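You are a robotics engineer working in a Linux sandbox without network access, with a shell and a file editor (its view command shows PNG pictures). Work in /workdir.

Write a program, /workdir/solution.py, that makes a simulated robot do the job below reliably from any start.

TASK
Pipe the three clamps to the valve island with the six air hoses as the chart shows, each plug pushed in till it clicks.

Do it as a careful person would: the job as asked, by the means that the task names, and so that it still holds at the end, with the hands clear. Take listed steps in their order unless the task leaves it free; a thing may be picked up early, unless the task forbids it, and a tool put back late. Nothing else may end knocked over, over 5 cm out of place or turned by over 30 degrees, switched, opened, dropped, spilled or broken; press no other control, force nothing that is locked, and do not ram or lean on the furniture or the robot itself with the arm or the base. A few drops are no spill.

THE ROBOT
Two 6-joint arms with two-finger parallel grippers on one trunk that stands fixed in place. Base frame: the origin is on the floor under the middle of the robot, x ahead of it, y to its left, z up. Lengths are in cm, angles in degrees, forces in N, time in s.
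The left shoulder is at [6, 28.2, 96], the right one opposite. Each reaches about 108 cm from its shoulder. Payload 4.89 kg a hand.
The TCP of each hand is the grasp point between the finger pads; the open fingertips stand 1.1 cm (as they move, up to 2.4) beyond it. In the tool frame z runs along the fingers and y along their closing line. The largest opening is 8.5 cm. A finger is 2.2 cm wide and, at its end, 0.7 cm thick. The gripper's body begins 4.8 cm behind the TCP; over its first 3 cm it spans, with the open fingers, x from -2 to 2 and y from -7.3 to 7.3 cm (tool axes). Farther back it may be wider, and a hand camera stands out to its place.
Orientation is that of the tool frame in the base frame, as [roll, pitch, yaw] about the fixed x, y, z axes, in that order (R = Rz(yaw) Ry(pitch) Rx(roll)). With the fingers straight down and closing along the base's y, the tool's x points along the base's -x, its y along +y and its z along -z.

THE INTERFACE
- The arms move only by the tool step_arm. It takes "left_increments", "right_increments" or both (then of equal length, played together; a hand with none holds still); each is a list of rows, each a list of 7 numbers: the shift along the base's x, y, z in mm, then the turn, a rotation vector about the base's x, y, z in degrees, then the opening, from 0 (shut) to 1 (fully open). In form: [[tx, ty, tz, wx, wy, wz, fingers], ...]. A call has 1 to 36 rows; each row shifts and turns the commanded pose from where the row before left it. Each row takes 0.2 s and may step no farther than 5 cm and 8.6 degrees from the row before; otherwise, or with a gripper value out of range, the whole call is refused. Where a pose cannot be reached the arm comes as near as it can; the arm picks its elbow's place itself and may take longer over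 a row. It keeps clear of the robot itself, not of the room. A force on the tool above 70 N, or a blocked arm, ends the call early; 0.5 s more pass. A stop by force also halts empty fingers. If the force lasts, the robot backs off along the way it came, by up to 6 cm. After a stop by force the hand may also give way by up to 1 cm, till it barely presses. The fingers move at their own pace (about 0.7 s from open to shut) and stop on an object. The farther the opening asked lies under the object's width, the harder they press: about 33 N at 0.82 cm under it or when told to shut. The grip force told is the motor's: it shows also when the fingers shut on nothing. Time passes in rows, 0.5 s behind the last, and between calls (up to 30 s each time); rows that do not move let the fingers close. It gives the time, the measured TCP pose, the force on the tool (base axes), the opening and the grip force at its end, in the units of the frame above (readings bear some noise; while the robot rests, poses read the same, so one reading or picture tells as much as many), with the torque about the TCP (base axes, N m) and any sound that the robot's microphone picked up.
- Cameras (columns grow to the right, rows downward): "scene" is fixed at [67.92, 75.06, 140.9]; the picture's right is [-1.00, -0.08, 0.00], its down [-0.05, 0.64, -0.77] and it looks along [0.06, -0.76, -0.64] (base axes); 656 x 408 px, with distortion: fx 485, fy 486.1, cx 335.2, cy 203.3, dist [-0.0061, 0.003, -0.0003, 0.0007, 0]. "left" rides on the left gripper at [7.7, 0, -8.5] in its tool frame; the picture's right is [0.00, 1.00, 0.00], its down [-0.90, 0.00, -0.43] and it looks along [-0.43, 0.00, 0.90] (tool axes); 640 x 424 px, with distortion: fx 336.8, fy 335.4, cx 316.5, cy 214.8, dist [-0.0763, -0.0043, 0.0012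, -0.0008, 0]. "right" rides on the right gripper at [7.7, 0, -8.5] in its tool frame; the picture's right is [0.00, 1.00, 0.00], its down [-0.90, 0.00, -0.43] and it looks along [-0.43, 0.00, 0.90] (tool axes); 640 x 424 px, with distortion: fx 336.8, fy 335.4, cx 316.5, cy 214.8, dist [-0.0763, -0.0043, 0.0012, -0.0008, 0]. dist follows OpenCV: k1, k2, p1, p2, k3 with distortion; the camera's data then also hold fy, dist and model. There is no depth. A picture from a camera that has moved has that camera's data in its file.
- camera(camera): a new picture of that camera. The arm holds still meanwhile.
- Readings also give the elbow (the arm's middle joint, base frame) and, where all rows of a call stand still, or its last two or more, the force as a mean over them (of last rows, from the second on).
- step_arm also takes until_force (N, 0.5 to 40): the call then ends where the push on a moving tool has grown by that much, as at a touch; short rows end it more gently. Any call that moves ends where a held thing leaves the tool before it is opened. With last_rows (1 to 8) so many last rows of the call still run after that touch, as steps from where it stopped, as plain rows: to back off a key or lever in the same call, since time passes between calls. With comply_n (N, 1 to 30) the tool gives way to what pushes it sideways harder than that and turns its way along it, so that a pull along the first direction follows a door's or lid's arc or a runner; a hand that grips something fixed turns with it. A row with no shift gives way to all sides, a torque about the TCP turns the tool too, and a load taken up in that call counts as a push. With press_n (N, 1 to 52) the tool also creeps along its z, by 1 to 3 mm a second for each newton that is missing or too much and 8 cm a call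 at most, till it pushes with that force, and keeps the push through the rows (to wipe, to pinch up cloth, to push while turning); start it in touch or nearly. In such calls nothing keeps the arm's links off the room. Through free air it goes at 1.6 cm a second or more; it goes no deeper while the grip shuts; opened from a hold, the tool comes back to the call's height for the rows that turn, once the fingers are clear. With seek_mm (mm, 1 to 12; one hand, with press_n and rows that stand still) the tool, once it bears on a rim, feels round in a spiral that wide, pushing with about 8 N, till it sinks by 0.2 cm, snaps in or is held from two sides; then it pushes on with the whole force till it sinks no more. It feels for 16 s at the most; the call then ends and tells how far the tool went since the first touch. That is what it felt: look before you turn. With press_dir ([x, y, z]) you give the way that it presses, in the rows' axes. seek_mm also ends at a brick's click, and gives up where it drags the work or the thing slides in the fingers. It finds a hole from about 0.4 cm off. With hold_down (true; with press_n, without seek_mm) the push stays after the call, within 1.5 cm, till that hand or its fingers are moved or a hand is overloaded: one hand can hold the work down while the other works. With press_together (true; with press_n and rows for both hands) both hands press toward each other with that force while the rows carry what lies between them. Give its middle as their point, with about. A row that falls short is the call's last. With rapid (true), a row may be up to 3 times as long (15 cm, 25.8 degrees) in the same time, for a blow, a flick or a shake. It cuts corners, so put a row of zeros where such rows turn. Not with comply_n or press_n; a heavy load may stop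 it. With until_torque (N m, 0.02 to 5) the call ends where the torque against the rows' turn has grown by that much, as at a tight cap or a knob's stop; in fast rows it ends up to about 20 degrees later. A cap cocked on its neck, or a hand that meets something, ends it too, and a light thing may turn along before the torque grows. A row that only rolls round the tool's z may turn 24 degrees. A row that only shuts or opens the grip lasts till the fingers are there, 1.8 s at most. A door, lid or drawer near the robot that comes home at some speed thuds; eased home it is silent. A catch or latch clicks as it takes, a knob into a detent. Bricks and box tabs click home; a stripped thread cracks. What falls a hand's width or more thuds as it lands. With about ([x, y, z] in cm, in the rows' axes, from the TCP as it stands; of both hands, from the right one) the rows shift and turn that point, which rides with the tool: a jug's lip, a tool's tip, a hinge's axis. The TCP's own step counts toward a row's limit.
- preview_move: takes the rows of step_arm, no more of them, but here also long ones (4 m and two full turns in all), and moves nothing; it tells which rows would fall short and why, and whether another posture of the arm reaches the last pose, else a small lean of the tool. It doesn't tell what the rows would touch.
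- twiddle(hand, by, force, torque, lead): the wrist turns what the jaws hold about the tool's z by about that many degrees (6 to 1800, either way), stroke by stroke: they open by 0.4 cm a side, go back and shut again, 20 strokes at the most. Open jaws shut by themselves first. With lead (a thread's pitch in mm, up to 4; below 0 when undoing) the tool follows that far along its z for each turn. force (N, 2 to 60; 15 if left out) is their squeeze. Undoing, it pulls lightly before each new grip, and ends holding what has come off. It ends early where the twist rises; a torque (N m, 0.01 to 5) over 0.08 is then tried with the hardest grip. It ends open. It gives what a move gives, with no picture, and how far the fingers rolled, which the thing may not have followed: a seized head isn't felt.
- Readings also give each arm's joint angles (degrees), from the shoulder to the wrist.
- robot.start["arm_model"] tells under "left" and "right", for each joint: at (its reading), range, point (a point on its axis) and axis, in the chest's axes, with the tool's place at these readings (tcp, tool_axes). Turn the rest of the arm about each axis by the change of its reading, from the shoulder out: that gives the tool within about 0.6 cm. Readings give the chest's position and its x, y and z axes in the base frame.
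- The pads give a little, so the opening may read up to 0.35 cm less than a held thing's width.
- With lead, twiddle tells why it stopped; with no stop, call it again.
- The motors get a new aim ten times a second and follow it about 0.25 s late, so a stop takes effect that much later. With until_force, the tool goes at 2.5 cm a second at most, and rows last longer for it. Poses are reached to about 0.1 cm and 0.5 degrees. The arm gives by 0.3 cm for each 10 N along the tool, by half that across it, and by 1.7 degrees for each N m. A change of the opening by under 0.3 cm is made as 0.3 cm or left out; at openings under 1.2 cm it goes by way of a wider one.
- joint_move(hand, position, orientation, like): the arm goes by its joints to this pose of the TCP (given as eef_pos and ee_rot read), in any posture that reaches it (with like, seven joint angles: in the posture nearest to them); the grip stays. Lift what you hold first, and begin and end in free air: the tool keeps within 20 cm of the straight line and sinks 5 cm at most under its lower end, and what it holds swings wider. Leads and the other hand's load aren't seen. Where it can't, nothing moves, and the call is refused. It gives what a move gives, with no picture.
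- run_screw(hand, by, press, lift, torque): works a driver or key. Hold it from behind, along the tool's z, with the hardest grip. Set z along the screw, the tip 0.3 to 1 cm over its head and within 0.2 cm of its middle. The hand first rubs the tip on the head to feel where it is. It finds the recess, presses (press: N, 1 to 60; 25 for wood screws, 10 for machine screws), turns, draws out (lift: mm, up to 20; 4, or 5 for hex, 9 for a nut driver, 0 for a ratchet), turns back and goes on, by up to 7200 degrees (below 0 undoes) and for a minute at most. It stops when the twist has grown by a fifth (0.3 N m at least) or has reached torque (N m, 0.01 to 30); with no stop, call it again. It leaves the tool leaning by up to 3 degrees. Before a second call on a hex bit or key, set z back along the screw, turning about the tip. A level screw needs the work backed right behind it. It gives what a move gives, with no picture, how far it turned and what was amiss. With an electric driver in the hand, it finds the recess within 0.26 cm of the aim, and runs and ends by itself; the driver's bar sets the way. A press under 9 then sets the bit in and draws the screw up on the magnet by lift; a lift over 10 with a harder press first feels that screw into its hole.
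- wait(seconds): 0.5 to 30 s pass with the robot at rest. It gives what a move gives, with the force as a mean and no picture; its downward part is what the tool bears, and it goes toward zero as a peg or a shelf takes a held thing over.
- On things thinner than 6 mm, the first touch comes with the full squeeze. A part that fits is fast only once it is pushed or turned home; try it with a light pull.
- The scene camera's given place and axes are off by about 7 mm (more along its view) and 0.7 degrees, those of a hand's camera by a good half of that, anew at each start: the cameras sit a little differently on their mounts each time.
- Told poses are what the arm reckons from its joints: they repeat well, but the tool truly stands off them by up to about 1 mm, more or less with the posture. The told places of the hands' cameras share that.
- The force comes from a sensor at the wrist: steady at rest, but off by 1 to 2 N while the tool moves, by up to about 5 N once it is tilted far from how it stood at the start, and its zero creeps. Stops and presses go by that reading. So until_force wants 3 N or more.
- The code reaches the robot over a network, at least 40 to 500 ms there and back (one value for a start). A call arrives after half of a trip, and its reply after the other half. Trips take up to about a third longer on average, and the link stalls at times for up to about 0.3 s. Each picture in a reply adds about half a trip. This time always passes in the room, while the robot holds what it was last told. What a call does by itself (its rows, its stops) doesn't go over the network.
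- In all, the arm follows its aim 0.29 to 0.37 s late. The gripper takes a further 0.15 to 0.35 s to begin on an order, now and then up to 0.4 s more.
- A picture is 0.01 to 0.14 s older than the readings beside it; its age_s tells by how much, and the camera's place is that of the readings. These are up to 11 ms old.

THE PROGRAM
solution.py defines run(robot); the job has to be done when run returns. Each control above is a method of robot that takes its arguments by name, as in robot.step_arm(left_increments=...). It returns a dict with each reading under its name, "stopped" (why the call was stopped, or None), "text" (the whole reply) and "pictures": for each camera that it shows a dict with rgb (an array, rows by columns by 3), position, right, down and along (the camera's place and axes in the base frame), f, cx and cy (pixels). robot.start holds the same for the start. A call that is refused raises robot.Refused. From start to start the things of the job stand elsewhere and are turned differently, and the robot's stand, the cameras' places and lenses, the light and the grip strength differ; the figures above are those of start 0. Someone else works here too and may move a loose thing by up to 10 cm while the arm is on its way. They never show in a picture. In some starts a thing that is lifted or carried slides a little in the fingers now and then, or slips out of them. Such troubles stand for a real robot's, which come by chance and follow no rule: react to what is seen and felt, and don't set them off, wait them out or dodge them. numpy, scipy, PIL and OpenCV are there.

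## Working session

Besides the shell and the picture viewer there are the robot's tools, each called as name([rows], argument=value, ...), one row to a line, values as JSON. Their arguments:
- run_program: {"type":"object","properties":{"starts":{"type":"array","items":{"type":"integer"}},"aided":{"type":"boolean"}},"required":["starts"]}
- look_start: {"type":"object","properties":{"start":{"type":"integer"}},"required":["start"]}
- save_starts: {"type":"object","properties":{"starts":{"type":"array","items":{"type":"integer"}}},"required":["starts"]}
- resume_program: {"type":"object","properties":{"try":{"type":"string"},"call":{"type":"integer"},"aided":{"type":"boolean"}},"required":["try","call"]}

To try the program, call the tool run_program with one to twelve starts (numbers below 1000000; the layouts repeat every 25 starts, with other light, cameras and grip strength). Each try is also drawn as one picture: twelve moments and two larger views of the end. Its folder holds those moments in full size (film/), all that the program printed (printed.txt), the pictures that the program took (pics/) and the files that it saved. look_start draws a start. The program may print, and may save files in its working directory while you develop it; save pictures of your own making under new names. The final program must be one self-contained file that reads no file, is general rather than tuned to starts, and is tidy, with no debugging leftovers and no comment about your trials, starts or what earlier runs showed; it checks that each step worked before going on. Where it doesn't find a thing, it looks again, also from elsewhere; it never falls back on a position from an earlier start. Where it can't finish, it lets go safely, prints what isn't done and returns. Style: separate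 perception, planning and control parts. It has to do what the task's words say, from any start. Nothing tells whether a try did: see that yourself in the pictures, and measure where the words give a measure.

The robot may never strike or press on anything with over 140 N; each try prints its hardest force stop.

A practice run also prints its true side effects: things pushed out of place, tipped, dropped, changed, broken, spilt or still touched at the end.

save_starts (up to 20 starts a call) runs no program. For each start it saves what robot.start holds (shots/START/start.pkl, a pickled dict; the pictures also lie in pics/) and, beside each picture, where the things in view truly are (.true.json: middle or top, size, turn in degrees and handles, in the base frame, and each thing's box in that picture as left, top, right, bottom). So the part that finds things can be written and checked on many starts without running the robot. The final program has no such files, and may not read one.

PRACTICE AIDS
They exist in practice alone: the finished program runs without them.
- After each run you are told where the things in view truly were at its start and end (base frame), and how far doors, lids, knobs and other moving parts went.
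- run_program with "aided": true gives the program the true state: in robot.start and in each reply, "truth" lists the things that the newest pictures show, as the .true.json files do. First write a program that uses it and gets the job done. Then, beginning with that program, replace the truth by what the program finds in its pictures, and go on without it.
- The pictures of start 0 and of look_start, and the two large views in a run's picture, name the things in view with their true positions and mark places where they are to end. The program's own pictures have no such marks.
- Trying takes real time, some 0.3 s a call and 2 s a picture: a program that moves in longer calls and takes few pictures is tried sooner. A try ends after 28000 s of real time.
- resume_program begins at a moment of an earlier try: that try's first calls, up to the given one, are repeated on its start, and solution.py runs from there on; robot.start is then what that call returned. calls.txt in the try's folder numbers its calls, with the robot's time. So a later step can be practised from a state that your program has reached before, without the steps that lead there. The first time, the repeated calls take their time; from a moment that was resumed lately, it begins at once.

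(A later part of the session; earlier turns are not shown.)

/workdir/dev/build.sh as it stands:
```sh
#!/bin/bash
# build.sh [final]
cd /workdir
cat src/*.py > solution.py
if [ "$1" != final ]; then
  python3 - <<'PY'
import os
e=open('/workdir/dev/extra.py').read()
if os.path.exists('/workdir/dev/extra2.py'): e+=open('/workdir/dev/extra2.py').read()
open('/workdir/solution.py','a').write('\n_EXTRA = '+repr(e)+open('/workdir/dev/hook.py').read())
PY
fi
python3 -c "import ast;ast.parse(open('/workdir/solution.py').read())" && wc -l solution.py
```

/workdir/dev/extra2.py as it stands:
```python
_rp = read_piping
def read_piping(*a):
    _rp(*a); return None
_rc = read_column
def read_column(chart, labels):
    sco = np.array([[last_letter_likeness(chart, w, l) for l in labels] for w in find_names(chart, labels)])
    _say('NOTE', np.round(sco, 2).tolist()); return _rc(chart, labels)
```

run_program(starts=[150,171,174,177], aided=true)

```text
start 150: the program ran to its end; ended at 45 s after 36 calls; force stops 0; side effects: none; picture: runs/038_start150/film.png
truly, at the start (base frame, cm): blue air hose middle [69.4, 34.3, 74.3]; blue hose plug middle [82.0, 34.6, 74.7], turned -100.0 degrees; blue hose plug middle [81.1, 29.8, 74.7], turned -100.0 degrees; red air hose middle [71.5, 19.0, 74.3]; red hose plug middle [84.1, 17.6, 74.7], turned -107.0 degrees; red hose plug middle [82.6, 13.0, 74.7], turned -107.0 degrees; red air hose middle [67.9, 9.2, 74.3]; red hose plug middle [80.2, 6.5, 74.7], turned -113.0 degrees; red hose plug middle [78.2, 2.1, 74.7], turned -113.0 degrees; blue air hose middle [66.3, -5.0, 74.3]; blue hose plug middle [78.7, -3.5, 74.7], turned -94.0 degrees; blue hose plug middle [78.4, -8.3, 74.7], turned -94.0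 degrees; red air hose middle [63.5, -16.1, 74.3]; red hose plug middle [76.1, -16.9, 74.7], turned -105.0 degrees; red hose plug middle [74.8, -21.5, 74.7], turned -105.0 degrees; blue air hose middle [62.8, -31.9, 74.3]
truly, at the end (base frame, cm): blue air hose middle [69.4, 34.3, 74.3]; blue hose plug middle [82.0, 34.6, 74.7], turned -100.0 degrees; blue hose plug middle [81.1, 29.8, 74.7], turned -100.0 degrees; red air hose middle [71.5, 19.0, 74.3]; red hose plug middle [84.1, 17.6, 74.7], turned -107.0 degrees; red hose plug middle [82.6, 13.0, 74.7], turned -107.0 degrees; red air hose middle [67.9, 9.2, 74.3]; red hose plug middle [80.2, 6.5, 74.7], turned -113.0 degrees; red hose plug middle [78.2, 2.1, 74.7], turned -113.0 degrees; blue air hose middle [66.3, -5.0, 74.3]; blue hose plug middle [78.7, -3.5, 74.7], turned -94.0 degrees; blue hose plug middle [78.4, -8.3, 74.7], turned -94.0 degrees; red air hose middle [63.5, -16.1, 74.3]; red hose plug middle [76.1, -16.9, 74.7], turned -105.0 degrees; red hose plug middle [74.8, -21.5, 74.7], turned -105.0 degrees; blue air hose middle [62.8, -31.9, 74.3]
PRINT Not finished (the chart could not be read): counted from the lef | real 67 cpu 4 calls 36

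start 171: the program ran to its end; ended at 46 s after 36 calls; force stops 0; side effects: none; picture: runs/038_start171/film.png
truly, at the start (base frame, cm): blue air hose middle [71.3, 19.9, 74.3]; blue hose plug middle [82.2, 26.2, 74.7], turned -71.0 degrees; blue hose plug middle [83.7, 21.6, 74.7], turned -71.0 degrees; red air hose middle [65.5, -2.2, 74.6]; red hose plug middle [74.3, 7.0, 74.7], turned -54.0 degrees; red hose plug middle [76.8, 3.0, 74.7], turned -55.0 degrees; red air hose middle [72.6, 4.0, 74.9]; red hose plug middle [83.8, -0.9, 74.7], turned -121.0 degrees; red hose plug middle [81.3, -5.0, 74.7], turned -121.0 degrees; blue air hose middle [66.4, -5.2, 74.6]; blue hose plug middle [78.0, -10.6, 74.8], turned -126.0 degrees; blue hose plug middle [74.5, -14.5, 74.7], turned -128.0 degrees; red air hose middle [67.2, -28.8, 74.3]; red hose plug middle [79.0, -24.3, 74.7], turned -80.0 degrees; red hose plug middle [79.8, -29.0, 74.7], turned -80.0 degrees; blue air hose middle [60.1, -40.1, 74.3]
truly, at the end (base frame, cm): blue air hose middle [71.3, 19.9, 74.3]; blue hose plug middle [82.2, 26.2, 74.7], turned -71.0 degrees; blue hose plug middle [83.7, 21.6, 74.7], turned -71.0 degrees; red air hose middle [65.5, -2.2, 74.6]; red hose plug middle [74.3, 7.0, 74.7], turned -54.0 degrees; red hose plug middle [76.8, 3.0, 74.7], turned -55.0 degrees; red air hose middle [72.6, 4.0, 74.9]; red hose plug middle [83.8, -0.9, 74.7], turned -121.0 degrees; red hose plug middle [81.3, -5.0, 74.7], turned -121.0 degrees; blue air hose middle [66.4, -5.2, 74.6]; blue hose plug middle [78.0, -10.6, 74.8], turned -126.0 degrees; blue hose plug middle [74.5, -14.5, 74.7], turned -128.0 degrees; red air hose middle [67.2, -28.8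, 74.3]; red hose plug middle [79.0, -24.3, 74.7], turned -80.0 degrees; red hose plug middle [79.8, -29.0, 74.7], turned -80.0 degrees; blue air hose middle [60.1, -40.1, 74.3]
PRINT Not finished (the chart could not be read): counted from the lef | real 69 cpu 4 calls 36

start 174: the program ran to its end; ended at 48 s after 36 calls; force stops 0; side effects: none; picture: runs/038_start174/film.png
truly, at the start (base frame, cm): blue air hose middle [59.0, 30.3, 74.3]; blue hose plug middle [69.5, 37.3, 74.7], turned -70.0 degrees; blue hose plug middle [71.3, 32.8, 74.8], turned -67.0 degrees; red air hose middle [67.5, 28.8, 74.4]; red hose plug middle [79.6, 25.2, 74.7], turned -117.0 degrees; red hose plug middle [77.4, 21.2, 74.7], turned -118.0 degrees; red air hose middle [65.2, 15.6, 74.3]; red hose plug middle [77.8, 16.8, 74.7], turned -96.0 degrees; red hose plug middle [77.3, 12.0, 74.7], turned -96.0 degrees; blue air hose middle [59.9, -0.9, 74.4]; blue hose plug middle [72.4, 0.1, 74.7], turned -95.0 degrees; blue hose plug middle [72.0, -3.8, 74.7], turned -95.0 degrees; red air hose middle [50.1, -3.6, 74.1]; red hose plug middle [62.5, -1.6, 74.7], turned -91.0 degrees; red hose plug middle [62.3, -6.3, 74.7], turned -92.0 degrees; blue air hose middle [65.2, -23.4, 74.3]
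truly, at the end (base frame, cm): blue air hose middle [59.0, 30.3, 74.3]; blue hose plug middle [69.5, 37.3, 74.7], turned -70.0 degrees; blue hose plug middle [71.3, 32.8, 74.8], turned -67.0 degrees; red air hose middle [67.5, 28.8, 74.4]; red hose plug middle [79.6, 25.2, 74.7], turned -117.0 degrees; red hose plug middle [77.4, 21.2, 74.7], turned -118.0 degrees; red air hose middle [65.2, 15.6, 74.3]; red hose plug middle [77.8, 16.8, 74.7], turned -96.0 degrees; red hose plug middle [77.3, 12.0, 74.7], turned -96.0 degrees; blue air hose middle [59.9, -0.9, 74.4]; blue hose plug middle [72.4, 0.1, 74.7], turned -95.0 degrees; blue hose plug middle [72.0, -3.8, 74.7], turned -95.0 degrees; red air hose middle [50.1, -3.6, 74.1]; red hose plug middle [62.5, -1.6, 74.7], turned -91.0 degrees; red hose plug middle [62.3, -6.3, 74.7], turned -92.0 degrees; blue air hose middle [65.2, -23.4, 74.3]
PRINT Not finished (the chart could not be read): counted from the lef | real 71 cpu 4 calls 36

start 177: the program ran to its end; ended at 46 s after 36 calls; force stops 0; side effects: none; picture: runs/038_start177/film.png
truly, at the start (base frame, cm): blue air hose middle [66.1, 26.0, 74.3]; blue hose plug middle [78.6, 27.2, 74.7], turned -95.0 degrees; blue hose plug middle [78.2, 22.5, 74.7], turned -95.0 degrees; red air hose middle [62.3, 11.6, 74.3]; red hose plug middle [74.9, 11.7, 74.7], turned -101.0 degrees; red hose plug middle [74.0, 7.0, 74.7], turned -101.0 degrees; red air hose middle [71.2, -4.8, 74.3]; red hose plug middle [81.2, 2.9, 74.7], turned -63.0 degrees; red hose plug middle [83.2, -1.4, 74.7], turned -63.0 degrees; blue air hose middle [63.7, -10.2, 74.5]; blue hose plug middle [75.9, -8.0, 74.8], turned -93.0 degrees; blue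 hose plug middle [76.2, -13.2, 74.7], turned -93.0 degrees; red air hose middle [69.1, -23.4, 74.3]; red hose plug middle [80.7, -18.7, 74.7], turned -79.0 degrees; red hose plug middle [81.6, -23.4, 74.7], turned -79.0 degrees; blue air hose middle [65.8, -38.8, 74.3]
truly, at the end (base frame, cm): blue air hose middle [66.1, 26.0, 74.3]; blue hose plug middle [78.6, 27.2, 74.7], turned -95.0 degrees; blue hose plug middle [78.2, 22.5, 74.7], turned -95.0 degrees; red air hose middle [62.3, 11.6, 74.3]; red hose plug middle [74.9, 11.7, 74.7], turned -101.0 degrees; red hose plug middle [74.0, 7.0, 74.7], turned -101.0 degrees; red air hose middle [71.2, -4.8, 74.3]; red hose plug middle [81.2, 2.9, 74.7], turned -63.0 degrees; red hose plug middle [83.2, -1.4, 74.7], turned -63.0 degrees; blue air hose middle [63.7, -10.2, 74.5]; blue hose plug middle [75.9, -8.0, 74.8], turned -93.0 degrees; blue hose plug middle [76.2, -13.2, 74.7], turned -93.0 degrees; red air hose middle [69.1, -23.4, 74.3]; red hose plug middle [80.7, -18.7, 74.7], turned -79.0 degrees; red hose plug middle [81.6, -23.4, 74.7], turned -79.0 degrees; blue air hose middle [65.8, -38.8, 74.3]
PRINT Not finished (the chart could not be read): counted from the lef | real 68 cpu 4 calls 36
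```

```bash
cd /workdir && rm dev/extra2.py; for d in runs/038_*; do echo $d; grep -E "^chart|^NOTE" $d/log.txt; done
```

```text
runs/038_start150
NOTE [[0.97, 0.86, 0.9], [0.77, 0.96, 0.85], [0.79, 0.84, 0.91]]
NOTE [[0.98, 0.77, 0.21], [0.63, 0.64, 0.12], [0.67, 0.86, 0.33]]
chart None
NOTE [[0.98, 0.85, 0.89], [0.74, 0.98, 0.83], [0.78, 0.85, 0.95]]
NOTE [[0.77, 0.94, 0.8], [0.97, 0.84, 0.61], [0.56, 0.76, 0.9]]
chart ok
NOTE [[0.11, 0.07, 0.29], [0.57, 0.46, 0.47], [-0.11, 0.13, -0.2]]
NOTE [[0.74, -0.15, 0.7], [0.0, 0.51, 0.42], [0.56, 0.51, 0.56]]
chart None
NOTE [[0.97, 0.86, 0.88], [0.74, 0.97, 0.85], [0.83, 0.86, 0.98]]
NOTE [[0.73, 0.95, 0.8], [0.97, 0.83, 0.62], [0.59, 0.79, 0.96]]
chart ok
runs/038_start171
NOTE [[0.97, 0.82, 0.85], [0.74, 0.9, 0.83], [0.77, 0.78, 0.95]]
NOTE [[0.82, 0.95, 0.74], [0.96, 0.82, 0.54], [0.6, 0.76, 0.88]]
chart ok
NOTE [[0.98, 0.78, 0.86], [0.75, 0.97, 0.84], [0.8, 0.84, 0.98]]
NOTE [[0.82, 0.96, 0.78], [0.98, 0.82, 0.58], [0.59, 0.79, 0.9]]
chart ok
NOTE [[0.98, 0.81, 0.89], [0.76, 0.98, 0.84], [0.8, 0.84, 0.96]]
NOTE [[0.82, 0.96, 0.77], [0.98, 0.84, 0.61], [0.6, 0.77, 0.91]]
chart ok
NOTE [[0.98, 0.75, 0.87], [0.75, 0.94, 0.85], [0.78, 0.8, 0.98]]
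NOTE [[0.85, 0.96, 0.73], [0.98, 0.82, 0.55], [0.59, 0.8, 0.93]]
chart ok
runs/038_start174
NOTE [[0.97, 0.81, 0.82], [0.74, 0.96, 0.82], [0.79, 0.84, 0.93]]
NOTE [[0.85, 0.97, 0.83], [0.98, 0.81, 0.62], [0.59, 0.76, 0.96]]
chart ok
NOTE [[0.97, 0.78, 0.81], [0.75, 0.97, 0.82], [0.79, 0.85, 0.95]]
NOTE [[0.81, 0.94, 0.79], [0.98, 0.78, 0.54], [0.57, 0.75, 0.88]]
chart ok
NOTE [[0.97, 0.81, 0.83], [0.76, 0.97, 0.84], [0.82, 0.86, 0.95]]
NOTE [[0.8, 0.91, 0.73], [0.98, 0.82, 0.62], [0.62, 0.78, 0.86]]
chart ok
NOTE [[0.97, 0.76, 0.82], [0.74, 0.98, 0.82], [0.8, 0.85, 0.97]]
NOTE [[0.84, 0.95, 0.77], [0.99, 0.81, 0.56], [0.6, 0.78, 0.94]]
chart ok
runs/038_start177
NOTE [[0.99, 0.83, 0.87], [0.77, 0.97, 0.81], [0.82, 0.86, 0.92]]
NOTE [[0.88, 0.96, 0.78], [0.99, 0.84, 0.6], [0.64, 0.77, 0.92]]
chart ok
NOTE [[0.97, 0.81, 0.88], [0.77, 0.93, 0.84], [0.79, 0.81, 0.96]]
NOTE [[0.8, 0.94, 0.81], [0.98, 0.83, 0.61], [0.58, 0.76, 0.88]]
chart ok
NOTE [[0.97, 0.8, 0.82], [0.74, 0.98, 0.82], [0.77, 0.84, 0.95]]
NOTE [[0.77, 0.97, 0.79], [0.97, 0.8, 0.62], [0.57, 0.8, 0.94]]
chart ok
NOTE [[0.97, 0.81, 0.88], [0.8, 0.95, 0.86], [0.8, 0.81, 0.98]]
NOTE [[0.85, 0.95, 0.73], [0.98, 0.85, 0.54], [0.65, 0.8, 0.93]]
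chart ok
```

```bash
cd /workdir && dev/build.sh && grep -c "_rp(" solution.py
```

```text
2201 solution.py
0
```

run_program(starts=[179,180,181,182,183,184,185,186,187,188,189,190])

```text
start 179: the program ran to its end; ended at 634 s after 255 calls; force stops 0; side effects: none; picture: runs/039_start179/film.png
truly, at the start (base frame, cm): blue air hose middle [67.8, 35.2, 74.3]; blue hose plug middle [80.3, 36.7, 74.7], turned -94.0 degrees; blue hose plug middle [79.9, 31.9, 74.7], turned -94.0 degrees; red air hose middle [67.9, 20.8, 74.5]; red hose plug middle [80.1, 24.2, 74.7], turned -84.0 degrees; red hose plug middle [80.4, 19.0, 74.8], turned -90.0 degrees; red air hose middle [72.8, 18.1, 74.4]; red hose plug middle [84.3, 13.2, 74.7], turned -125.0 degrees; red hose plug middle [81.8, 9.1, 74.7], turned -122.0 degrees; blue air hose middle [62.4, -0.8, 74.5]; blue hose plug middle [73.3, 5.0, 74.7], turned -73.0 degrees; blue hose plug middle [74.9, 0.9, 74.8], turned -74.0 degrees; red air hose middle [65.9, -5.5, 74.4]; red hose plug middle [77.7, -10.7, 74.7], turned -121.0 degrees; red hose plug middle [74.0, -14.8, 74.8], turned -127.0 degrees; blue air hose middle [72.4, -13.7, 74.3]
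truly, at the end (base frame, cm): blue air hose middle [76.2, 21.7, 76.3]; blue hose plug middle [87.5, 32.6, 78.0], turned -89.0 degrees; blue hose plug middle [87.6, 13.0, 78.0], turned -90.0 degrees; red air hose middle [76.3, 19.5, 76.2]; red hose plug middle [87.6, 28.4, 78.0], turned -90.0 degrees; red hose plug middle [87.6, 9.0, 78.0], turned -90.0 degrees; red air hose middle [77.5, 3.3, 76.4]; red hose plug middle [87.5, 16.9, 78.0], turned -88.0 degrees; red hose plug middle [87.5, -10.6, 78.0], turned -91.0 degrees; blue air hose middle [79.9, 7.2, 77.8]; blue hose plug middle [87.6, 21.0, 78.0], turned 90.0 degrees; blue hose plug middle [87.5, -6.4, 78.0], turned 90.0 degrees; red air hose middle [76.6, -9.6, 76.2]; red hose plug middle [87.5, 1.0, 78.0], turned -90.0 degrees; red hose plug middle [87.5, -21.6, 78.0], turned -91.0 degrees; blue air hose middle [76.8, -6.9, 76.1]
PRINT Looking again: a blue plug has slipped out of the fingers | PRINT All six hoses are fitted as the chart shows. | real 1217 cpu 38 calls 255

start 180: the program ran to its end; ended at 560 s after 226 calls; force stops 0; side effects: none; picture: runs/039_start180/film.png
truly, at the start (base frame, cm): blue air hose middle [57.3, 39.9, 74.3]; blue hose plug middle [69.1, 35.4, 74.7], turned -122.0 degrees; blue hose plug middle [66.5, 31.3, 74.7], turned -122.0 degrees; red air hose middle [58.2, 19.0, 74.3]; red hose plug middle [69.7, 24.2, 74.7], turned -77.0 degrees; red hose plug middle [70.8, 19.5, 74.7], turned -77.0 degrees; red air hose middle [61.8, 6.8, 74.3]; red hose plug middle [73.7, 10.7, 74.7], turned -83.0 degrees; red hose plug middle [74.3, 5.9, 74.7], turned -83.0 degrees; blue air hose middle [60.7, -1.1, 74.3]; blue hose plug middle [72.8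, 2.3, 74.7], turned -86.0 degrees; blue hose plug middle [73.1, -2.5, 74.7], turned -86.0 degrees; red air hose middle [58.8, -11.6, 74.3]; red hose plug middle [71.4, -10.8, 74.7], turned -98.0 degrees; red hose plug middle [70.7, -15.6, 74.7], turned -98.0 degrees; blue air hose middle [62.7, -29.8, 74.3]
truly, at the end (base frame, cm): blue air hose middle [66.2, 22.6, 76.3]; blue hose plug middle [77.5, 32.6, 78.0], turned -90.0 degrees; blue hose plug middle [77.5, 13.0, 78.0], turned -90.0 degrees; red air hose middle [66.2, 18.9, 76.0]; red hose plug middle [77.5, 28.4, 78.0], turned -90.0 degrees; red hose plug middle [77.5, 9.0, 78.0], turned -90.0 degrees; red air hose middle [67.6, 3.8, 76.2]; red hose plug middle [77.5, 17.0, 78.0], turned -89.0 degrees; red hose plug middle [77.5, -10.6, 78.0], turned -91.0 degrees; blue air hose middle [67.8, 6.5, 76.2]; blue hose plug middle [77.6, 21.0, 78.0], turned -90.0 degrees; blue hose plug middle [77.5, -6.4, 78.0], turned -90.0 degrees; red air hose middle [66.7, -9.9, 76.0]; red hose plug middle [77.5, 1.0, 78.0], turned -90.0 degrees; blue air hose middle [66.5, -6.1, 76.4]; blue hose plug middle [77.5, 5.0, 78.0], turned -90.0 degrees
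PRINT All six hoses are fitted as the chart shows. | real 1046 cpu 29 calls 226

start 181: the program ran to its end; ended at 660 s after 236 calls; force stops 0; side effects: none; picture: runs/039_start181/film.png
truly, at the start (base frame, cm): blue air hose middle [66.5, 19.0, 74.7]; blue hose plug middle [76.9, 25.6, 74.7], turned 126.0 degrees; blue hose plug middle [78.2, 20.8, 74.8], turned 93.0 degrees; red air hose middle [64.9, 19.8, 74.3]; red hose plug middle [77.3, 14.9, 74.7], turned -119.0 degrees; red hose plug middle [73.2, 11.4, 74.7], turned -118.0 degrees; red air hose middle [63.1, -0.3, 74.3]; red hose plug middle [75.6, 0.7, 74.7], turned -96.0 degrees; red hose plug middle [75.1, -4.0, 74.7], turned -96.0 degrees; blue air hose middle [56.8, -16.1, 74.3]; blue hose plug middle [68.7, -12.0, 74.7], turned -82.0 degrees; blue hose plug middle [69.4, -16.7, 74.7], turned -82.0 degrees; red air hose middle [63.4, -26.5, 74.3]; red hose plug middle [76.0, -25.5, 74.7], turned -97.0 degrees; red hose plug middle [75.4, -30.3, 74.7], turned -97.0 degrees; blue air hose middle [55.3, -40.3, 74.3]
truly, at the end (base frame, cm): blue air hose middle [71.2, 7.8, 76.5]; blue hose plug middle [82.6, -2.0, 78.0], turned 90.0 degrees; blue hose plug middle [82.6, 17.6, 78.0], turned 90.0 degrees; red air hose middle [71.2, 3.6, 76.1]; red hose plug middle [82.6, 13.4, 78.0], turned -90.0 degrees; red hose plug middle [82.5, -6.0, 78.0], turned -90.0 degrees; red air hose middle [72.8, -11.1, 76.3]; red hose plug middle [82.5, 2.0, 78.0], turned -90.0 degrees; red hose plug middle [82.6, -25.6, 78.0], turned -90.0 degrees; blue air hose middle [72.6, -8.5, 76.2]; blue hose plug middle [82.5, 6.0, 78.0], turned -89.0 degrees; blue hose plug middle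 [82.5, -21.4, 78.0], turned -90.0 degrees; red air hose middle [71.7, -25.6, 76.1]; red hose plug middle [82.5, -14.0, 78.0], turned -90.0 degrees; red hose plug middle [82.5, -36.6, 78.0], turned -90.0 degrees; blue air hose middle [71.5, -21.1, 76.3]
PRINT Looking again: a red plug has slipped out of the fingers | PRINT All six hoses are fitted as the chart shows. | real 1094 cpu 31 calls 236

start 182: the program ran to its end; ended at 653 s after 255 calls; force stops 0; side effects: none; picture: runs/039_start182/film.png
truly, at the start (base frame, cm): blue air hose middle [64.3, 43.7, 74.3]; blue hose plug middle [76.7, 41.8, 74.7], turned -110.0 degrees; blue hose plug middle [75.1, 37.3, 74.7], turned -110.0 degrees; red air hose middle [62.1, 25.9, 74.3]; red hose plug middle [74.3, 29.1, 74.7], turned -87.0 degrees; red hose plug middle [74.6, 24.3, 74.7], turned -87.0 degrees; red air hose middle [58.6, 14.1, 74.3]; red hose plug middle [71.1, 15.6, 74.7], turned -94.0 degrees; red hose plug middle [70.8, 10.9, 74.7], turned -94.0 degrees; blue air hose middle [66.7, 4.0, 74.3]; blue hose plug middle [78.3, 8.8, 74.7], turned -79.0 degrees; blue hose plug middle [79.3, 4.0, 74.7], turned -79.0 degrees; red air hose middle [61.7, -4.7, 74.3]; red hose plug middle [74.2, -3.5, 74.7], turned -96.0 degrees; red hose plug middle [73.7, -8.3, 74.7], turned -96.0 degrees; blue air hose middle [50.2, -15.2, 74.1]
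truly, at the end (base frame, cm): blue air hose middle [71.1, 27.6, 76.2]; blue hose plug middle [82.6, 37.6, 78.0], turned -90.0 degrees; blue hose plug middle [82.5, 18.0, 78.0], turned -90.0 degrees; red air hose middle [71.2, 23.8, 75.8]; red hose plug middle [82.5, 33.4, 78.0], turned -90.0 degrees; red hose plug middle [82.5, 14.0, 78.0], turned -90.0 degrees; red air hose middle [72.6, 8.2, 76.4]; red hose plug middle [82.6, 22.0, 78.0], turned -90.0 degrees; red hose plug middle [82.5, -5.6, 78.0], turned -90.0 degrees; blue air hose middle [72.6, 12.4, 76.1]; blue hose plug middle [82.6, 26.0, 78.0], turned -90.0 degrees; blue hose plug middle [82.5, -1.4, 78.0], turned -90.0 degrees; red air hose middle [71.6, -5.2, 76.0]; red hose plug middle [82.5, 6.0, 78.0], turned -90.0 degrees; red hose plug middle [82.5, -16.6, 78.0], turned -90.0 degrees; blue air hose middle [71.5, -1.1, 76.3]
PRINT Looking again: a blue plug has slipped out of the fingers | PRINT All six hoses are fitted as the chart shows. | real 1176 cpu 35 calls 255

start 183: the program ran to its end; ended at 586 s after 225 calls; force stops 0; side effects: none; picture: runs/039_start183/film.png
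truly, at the start (base frame, cm): blue air hose middle [67.9, 23.5, 74.3]; blue hose plug middle [80.5, 23.6, 74.7], turned -100.0 degrees; blue hose plug middle [79.6, 18.9, 74.7], turned -100.0 degrees; red air hose middle [60.9, 5.2, 74.3]; red hose plug middle [73.4, 6.7, 74.7], turned -94.0 degrees; red hose plug middle [73.0, 2.0, 74.7], turned -94.0 degrees; red air hose middle [64.6, -8.5, 74.5]; red hose plug middle [76.0, -3.7, 74.7], turned -77.0 degrees; red hose plug middle [77.2, -8.1, 74.7], turned -79.0 degrees; blue air hose middle [63.4, -14.5, 74.5]; blue hose plug middle [76.0, -15.7, 74.7], turned 88.0 degrees; blue hose plug middle [73.5, -19.4, 74.9], turned 54.0 degrees; red air hose middle [59.5, -26.5, 74.3]; red hose plug middle [71.6, -22.6, 74.7], turned -83.0 degrees; red hose plug middle [71.9, -27.4, 74.7], turned -81.0 degrees; blue air hose middle [50.5, -31.9, 74.3]
truly, at the end (base frame, cm): blue air hose middle [72.1, 4.8, 76.4]; blue hose plug middle [82.6, 17.6, 78.0], turned -89.0 degrees; blue hose plug middle [82.5, -2.0, 78.0], turned -90.0 degrees; red air hose middle [71.3, 2.8, 75.9]; red hose plug middle [82.5, 13.4, 78.0], turned -90.0 degrees; red hose plug middle [82.5, -6.0, 78.0], turned -90.0 degrees; red air hose middle [72.6, -11.8, 75.9]; red hose plug middle [82.5, 2.0, 78.0], turned -89.0 degrees; red hose plug middle [82.5, -25.6, 78.0], turned -91.0 degrees; blue air hose middle [74.8, -7.1, 77.1]; blue hose plug middle [82.5, -21.4, 78.0], turned 89.0 degrees; blue hose plug middle [82.5, 5.9, 78.0], turned 91.0 degrees; red air hose middle [71.8, -24.4, 76.2]; red hose plug middle [82.5, -14.0, 78.0], turned -90.0 degrees; red hose plug middle [82.5, -36.6, 78.0], turned -90.0 degrees; blue air hose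 middle [71.6, -22.1, 76.4]
PRINT All six hoses are fitted as the chart shows. | real 1127 cpu 32 calls 225

start 184: the program ran to its end; ended at 695 s after 254 calls; force stops 0; side effects: none; picture: runs/039_start184/film.png
truly, at the start (base frame, cm): blue air hose middle [59.7, 34.8, 74.3]; blue hose plug middle [72.0, 37.2, 74.7], turned -90.0 degrees; blue hose plug middle [72.0, 32.4, 74.7], turned -90.0 degrees; red air hose middle [60.6, 21.9, 74.3]; red hose plug middle [73.3, 23.0, 74.7], turned -93.0 degrees; red hose plug middle [72.5, 18.4, 74.7], turned -98.0 degrees; red air hose middle [64.5, 13.5, 74.3]; red hose plug middle [77.1, 11.7, 74.7], turned -110.0 degrees; red hose plug middle [75.2, 7.4, 74.7], turned -108.0 degrees; blue air hose middle [61.6, -1.7, 74.3]; blue hose plug middle [73.6, 2.2, 74.7], turned -83.0 degrees; blue hose plug middle [74.1, -2.6, 74.7], turned -83.0 degrees; red air hose middle [63.2, -14.0, 74.3]; red hose plug middle [73.7, -7.1, 74.7], turned -68.0 degrees; red hose plug middle [75.5, -11.5, 74.7], turned -68.0 degrees; blue air hose middle [74.4, -28.2, 74.3]
truly, at the end (base frame, cm): blue air hose middle [71.2, 22.7, 76.2]; blue hose plug middle [82.5, 32.6, 78.0], turned -90.0 degrees; blue hose plug middle [82.6, 13.0, 78.0], turned -90.0 degrees; red air hose middle [71.2, 18.7, 76.0]; red hose plug middle [82.6, 28.4, 78.0], turned -90.0 degrees; red hose plug middle [82.5, 9.0, 78.0], turned -90.0 degrees; red air hose middle [72.8, 3.9, 76.2]; red hose plug middle [82.5, 17.0, 78.0], turned -90.0 degrees; red hose plug middle [82.5, -10.6, 78.0], turned -90.0 degrees; blue air hose middle [72.6, 6.5, 76.2]; blue hose plug middle [82.5, 20.9, 78.0], turned -89.0 degrees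; blue hose plug middle [82.5, -6.4, 78.0], turned -90.0 degrees; red air hose middle [71.6, -10.4, 76.1]; red hose plug middle [82.5, 1.0, 78.0], turned -90.0 degrees; red hose plug middle [82.5, -21.6, 78.0], turned -90.0 degrees; blue air hose middle [71.5, -6.1, 76.2]
PRINT Looking again: a blue plug has slipped out of the fingers | PRINT All six hoses are fitted as the chart shows. | real 1151 cpu 30 calls 254

start 185: the program ran to its end; ended at 591 s after 228 calls; force stops 0; side effects: none; picture: runs/039_start185/film.png
truly, at the start (base frame, cm): blue air hose middle [54.4, 31.2, 74.3]; blue hose plug middle [65.4, 37.2, 74.7], turned -72.0 degrees; blue hose plug middle [66.9, 32.7, 74.7], turned -72.0 degrees; red air hose middle [54.3, 23.8, 74.6]; red hose plug middle [66.6, 25.3, 74.7], turned -91.0 degrees; red hose plug middle [66.5, 23.6, 74.7], turned -83.0 degrees; red air hose middle [53.1, 17.6, 74.5]; red hose plug middle [65.2, 18.0, 74.7], turned -101.0 degrees; red hose plug middle [65.4, 13.5, 74.7], turned -97.0 degrees; blue air hose middle [60.1, 12.2, 74.4]; blue hose plug middle [71.8, 14.5, 74.7], turned -93.0 degrees; blue hose plug middle [72.9, 9.0, 74.7], turned -95.0 degrees; red air hose middle [58.7, 0.6, 74.3]; red hose plug middle [71.1, 2.9, 74.7], turned -90.0 degrees; red hose plug middle [71.1, -1.9, 74.7], turned -90.0 degrees; blue air hose middle [51.0, -13.2, 74.3]
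truly, at the end (base frame, cm): blue air hose middle [66.1, 27.8, 76.2]; blue hose plug middle [77.5, 37.6, 78.0], turned -90.0 degrees; blue hose plug middle [77.5, 18.0, 78.0], turned -90.0 degrees; red air hose middle [66.2, 23.8, 76.0]; red hose plug middle [77.5, 33.4, 78.0], turned -90.0 degrees; red hose plug middle [77.5, 14.0, 78.0], turned -90.0 degrees; red air hose middle [67.9, 8.9, 76.2]; red hose plug middle [77.5, 22.0, 78.0], turned -90.0 degrees; red hose plug middle [77.5, -5.6, 78.0], turned -91.0 degrees; blue air hose middle [67.4, 11.9, 76.5]; blue hose plug middle [77.5, 26.0, 78.0], turned -89.0 degrees; blue hose plug middle [77.5, -1.4, 78.0], turned -90.0 degrees; red air hose middle [66.7, -5.2, 76.0]; red hose plug middle [77.5, 6.0, 78.0], turned -90.0 degrees; red hose plug middle [77.5, -16.6, 78.0], turned -90.0 degrees; blue air hose middle [66.5, -1.0, 76.4]
PRINT All six hoses are fitted as the chart shows. | real 1107 cpu 31 calls 228

start 186: the program ran to its end; ended at 546 s after 221 calls; force stops 0; side effects: none; picture: runs/039_start186/film.png
truly, at the start (base frame, cm): blue air hose middle [56.6, 42.9, 74.3]; blue hose plug middle [68.2, 38.1, 74.7], turned -123.0 degrees; blue hose plug middle [65.6, 34.0, 74.7], turned -124.0 degrees; red air hose middle [60.8, 18.0, 74.3]; red hose plug middle [70.8, 25.7, 74.7], turned -63.0 degrees; red hose plug middle [72.9, 21.4, 74.7], turned -63.0 degrees; red air hose middle [54.7, 11.1, 74.5]; red hose plug middle [66.2, 16.1, 74.8], turned -76.0 degrees; red hose plug middle [67.4, 11.1, 74.7], turned -80.0 degrees; blue air hose middle [54.9, -0.2, 74.3]; blue hose plug middle [67.5, 0.2, 74.7], turned -99.0 degrees; blue hose plug middle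 [66.7, -4.6, 74.7], turned -99.0 degrees; red air hose middle [61.0, -14.1, 74.3]; red hose plug middle [73.4, -12.0, 74.7], turned -92.0 degrees; red hose plug middle [73.2, -16.8, 74.7], turned -92.0 degrees; blue air hose middle [64.1, -27.3, 74.3]
truly, at the end (base frame, cm): blue air hose middle [66.2, 22.9, 76.2]; blue hose plug middle [77.6, 32.6, 78.0], turned -90.0 degrees; blue hose plug middle [77.5, 13.0, 78.0], turned -90.0 degrees; red air hose middle [66.4, 19.6, 76.1]; red hose plug middle [77.5, 28.4, 78.0], turned -90.0 degrees; red hose plug middle [77.5, 9.0, 78.0], turned -90.0 degrees; red air hose middle [67.6, 4.1, 76.3]; red hose plug middle [77.5, 17.0, 78.0], turned -90.0 degrees; red hose plug middle [77.5, -10.6, 78.0], turned -91.0 degrees; blue air hose middle [67.8, 6.9, 76.3]; blue hose plug middle [77.5, 21.0, 78.0], turned -89.0 degrees; blue hose plug middle [77.5, -6.4, 78.0], turned -90.0 degrees; red air hose middle [66.6, -10.0, 76.0]; red hose plug middle [77.5, 1.0, 78.0], turned -90.0 degrees; red hose plug middle [77.5, -21.6, 78.0], turned -91.0 degrees; blue air hose middle [66.5, -6.1, 76.3]
PRINT All six hoses are fitted as the chart shows. | real 1040 cpu 27 calls 221

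start 187: the program ran to its end; ended at 682 s after 238 calls; force stops 0; side effects: none; picture: runs/039_start187/film.png
truly, at the start (base frame, cm): blue air hose middle [79.9, 28.2, 74.3]; blue hose plug middle [91.4, 33.4, 74.7], turned -77.0 degrees; blue hose plug middle [92.4, 28.7, 74.7], turned -77.0 degrees; red air hose middle [64.6, 12.3, 74.3]; red hose plug middle [77.1, 13.9, 74.7], turned -94.0 degrees; red hose plug middle [76.7, 9.1, 74.7], turned -94.0 degrees; red air hose middle [65.7, 2.3, 74.3]; red hose plug middle [78.2, 3.8, 74.7], turned -95.0 degrees; red hose plug middle [77.8, -1.0, 74.7], turned -95.0 degrees; blue air hose middle [70.0, -9.2, 74.3]; blue hose plug middle [82.5, -7.6, 74.7], turned -94.0 degrees; blue hose plug middle [82.2, -12.4, 74.7], turned -94.0 degrees; red air hose middle [60.6, -15.9, 74.3]; red hose plug middle [73.1, -16.7, 74.7], turned -105.0 degrees; red hose plug middle [71.9, -21.4, 74.7], turned -105.0 degrees; blue air hose middle [65.4, -35.2, 74.3]
truly, at the end (base frame, cm): blue air hose middle [76.2, 12.6, 76.3]; blue hose plug middle [87.6, 22.6, 78.0], turned -90.0 degrees; blue hose plug middle [87.5, 3.0, 78.0], turned -90.0 degrees; red air hose middle [76.2, 8.9, 76.0]; red hose plug middle [87.6, 18.4, 78.0], turned -90.0 degrees; red hose plug middle [87.5, -1.0, 78.0], turned -90.0 degrees; red air hose middle [77.6, -6.2, 76.1]; red hose plug middle [87.5, 7.0, 78.0], turned -89.0 degrees; red hose plug middle [87.5, -20.6, 78.0], turned -91.0 degrees; blue air hose middle [77.8, -3.5, 76.2]; blue hose plug middle [87.6, 11.0, 78.0], turned -90.0 degrees; blue hose plug middle [87.5, -16.4, 78.0], turned -90.0 degrees; red air hose middle [76.6, -20.2, 76.1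]; red hose plug middle [87.5, -9.0, 78.0], turned -90.0 degrees; red hose plug middle [87.5, -31.6, 78.0], turned -90.0 degrees; blue air hose middle [76.5, -16.1, 76.3]
PRINT All six hoses are fitted as the chart shows. | real 1144 cpu 29 calls 238

start 188: the program ran to its end; ended at 633 s after 241 calls; force stops 0; side effects: none; picture: runs/039_start188/film.png
truly, at the start (base frame, cm): blue air hose middle [63.7, 15.7, 74.5]; blue hose plug middle [71.9, 25.8, 74.8], turned -50.0 degrees; blue hose plug middle [75.6, 20.1, 74.8], turned -59.0 degrees; red air hose middle [65.9, 13.1, 74.6]; red hose plug middle [78.8, 12.6, 74.7], turned -103.0 degrees; red hose plug middle [76.8, 7.1, 74.7], turned -107.0 degrees; red air hose middle [63.4, 3.1, 74.3]; red hose plug middle [75.8, 1.0, 74.7], turned -111.0 degrees; red hose plug middle [74.1, -3.5, 74.7], turned -111.0 degrees; blue air hose middle [61.0, -9.7, 75.5]; blue hose plug middle [72.8, -7.9, 74.8], turned -96.0 degrees; blue hose plug middle [72.3, -12.8, 74.7], turned -96.0 degrees; red air hose middle [50.2, -14.9, 74.1]; red hose plug middle [62.3, -11.2, 74.8], turned -84.0 degrees; red hose plug middle [62.6, -16.2, 74.7], turned -85.0 degrees; blue air hose middle [65.7, -25.8, 74.3]
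truly, at the end (base frame, cm): blue air hose middle [71.2, 12.0, 76.3]; blue hose plug middle [82.6, 22.6, 78.0], turned -90.0 degrees; blue hose plug middle [82.5, 3.0, 78.0], turned -90.0 degrees; red air hose middle [71.4, 9.7, 76.2]; red hose plug middle [82.5, 18.4, 78.0], turned -90.0 degrees; red hose plug middle [82.5, -1.0, 78.0], turned -90.0 degrees; red air hose middle [72.7, -6.3, 76.9]; red hose plug middle [82.5, 7.0, 78.0], turned -90.0 degrees; red hose plug middle [82.5, -20.6, 78.0], turned -91.0 degrees; blue air hose middle [72.8, -3.4, 76.8]; blue hose plug middle [82.6, 11.0, 78.0], turned -90.0 degrees; blue hose plug middle [82.5, -16.4, 78.0], turned -90.0 degrees; red air hose middle [71.9, -18.8, 76.8]; red hose plug middle [82.6, -9.0, 78.0], turned -90.0 degrees; red hose plug middle [82.5, -31.6, 78.0], turned -90.0 degrees; blue air hose middle [71.5, -16.8, 77.4]
PRINT All six hoses are fitted as the chart shows. | real 1243 cpu 34 calls 241

start 189: the program ran to its end; ended at 620 s after 248 calls; force stops 0; side effects: none; picture: runs/039_start189/film.png
truly, at the start (base frame, cm): blue air hose middle [67.5, 33.0, 74.3]; blue hose plug middle [79.3, 37.5, 74.7], turned -80.0 degrees; blue hose plug middle [80.1, 32.7, 74.7], turned -80.0 degrees; red air hose middle [64.4, 24.3, 74.5]; red hose plug middle [76.8, 26.1, 74.7], turned -91.0 degrees; red hose plug middle [76.6, 22.9, 74.7], turned -88.0 degrees; red air hose middle [66.7, 19.5, 74.6]; red hose plug middle [76.2, 12.7, 74.9], turned 65.0 degrees; red hose plug middle [75.1, 10.5, 74.7], turned 36.0 degrees; blue air hose middle [58.9, -1.2, 74.3]; blue hose plug middle [69.8, 4.6, 74.7], turned -78.0 degrees; blue hose plug middle [71.7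, 0.0, 74.7], turned -74.0 degrees; red air hose middle [56.7, -5.4, 74.5]; red hose plug middle [68.9, -8.3, 74.7], turned -110.0 degrees; red hose plug middle [67.4, -11.5, 74.7], turned -110.0 degrees; blue air hose middle [63.8, -14.6, 74.3]
truly, at the end (base frame, cm): blue air hose middle [71.8, 20.6, 76.2]; blue hose plug middle [82.6, 32.6, 78.0], turned -90.0 degrees; blue hose plug middle [82.5, 13.0, 78.0], turned -89.0 degrees; red air hose middle [72.5, 16.3, 76.1]; red hose plug middle [82.5, 28.3, 78.0], turned -89.0 degrees; red hose plug middle [82.6, 9.0, 78.0], turned -90.0 degrees; red air hose middle [73.0, 3.6, 76.2]; red hose plug middle [82.5, -10.6, 78.0], turned 88.0 degrees; red hose plug middle [82.6, 17.0, 78.0], turned 90.0 degrees; blue air hose middle [72.5, 7.2, 76.5]; blue hose plug middle [82.6, 21.0, 78.0], turned -90.0 degrees; blue hose plug middle [82.5, -6.4, 78.0], turned -90.0 degrees; red air hose middle [71.6, -10.0, 76.1]; red hose plug middle [82.6, 1.0, 78.0], turned -90.0 degrees; red hose plug middle [82.5, -21.6, 78.0], turned -90.0 degrees; blue air hose middle [71.6, -6.6, 76.3]
PRINT All six hoses are fitted as the chart shows. | real 1262 cpu 32 calls 248

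start 190: the program ran to its end; ended at 581 s after 243 calls; force stops 0; side effects: none; picture: runs/039_start190/film.png
truly, at the start (base frame, cm): blue air hose middle [50.4, 10.5, 74.3]; blue hose plug middle [63.0, 11.5, 74.7], turned -96.0 degrees; blue hose plug middle [62.4, 6.8, 74.7], turned -96.0 degrees; red air hose middle [57.8, 8.3, 74.6]; red hose plug middle [69.5, 12.1, 74.7], turned -86.0 degrees; red hose plug middle [69.9, 7.3, 74.7], turned -86.0 degrees; red air hose middle [56.3, -1.7, 74.3]; red hose plug middle [68.7, 0.3, 74.7], turned -92.0 degrees; red hose plug middle [68.6, -4.5, 74.7], turned -92.0 degrees; blue air hose middle [62.7, -13.3, 74.3]; blue hose plug middle [74.7, -9.6, 74.7], turned -84.0 degrees; blue hose plug middle [75.2, -14.4, 74.7], turned -84.0 degrees; red air hose middle [58.1, -23.7, 74.5]; red hose plug middle [68.7, -16.7, 74.7], turned -66.0 degrees; red hose plug middle [70.6, -21.8, 74.8], turned -72.0 degrees; blue air hose middle [65.8, -29.6, 74.3]
truly, at the end (base frame, cm): blue air hose middle [66.2, 13.2, 76.0]; blue hose plug middle [77.6, 22.6, 78.0], turned -90.0 degrees; blue hose plug middle [77.5, 3.0, 78.0], turned -90.0 degrees; red air hose middle [70.6, 8.8, 77.9]; red hose plug middle [77.6, 18.4, 78.0], turned -90.0 degrees; red hose plug middle [77.5, -1.0, 78.0], turned -91.0 degrees; red air hose middle [67.8, -6.1, 76.4]; red hose plug middle [77.5, 7.0, 78.0], turned -90.0 degrees; red hose plug middle [77.5, -20.6, 78.0], turned -90.0 degrees; blue air hose middle [67.4, -3.3, 76.5]; blue hose plug middle [77.5, 10.9, 78.0], turned -89.0 degrees; blue hose plug middle [77.5, -16.4, 78.0], turned -90.0 degrees; red air hose middle [66.6, -20.4, 76.1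]; red hose plug middle [77.5, -9.0, 78.0], turned -90.0 degrees; red hose plug middle [77.5, -31.6, 78.0], turned -90.0 degrees; blue air hose middle [66.5, -16.2, 76.3]
PRINT All six hoses are fitted as the chart shows. | real 1194 cpu 31 calls 243
```

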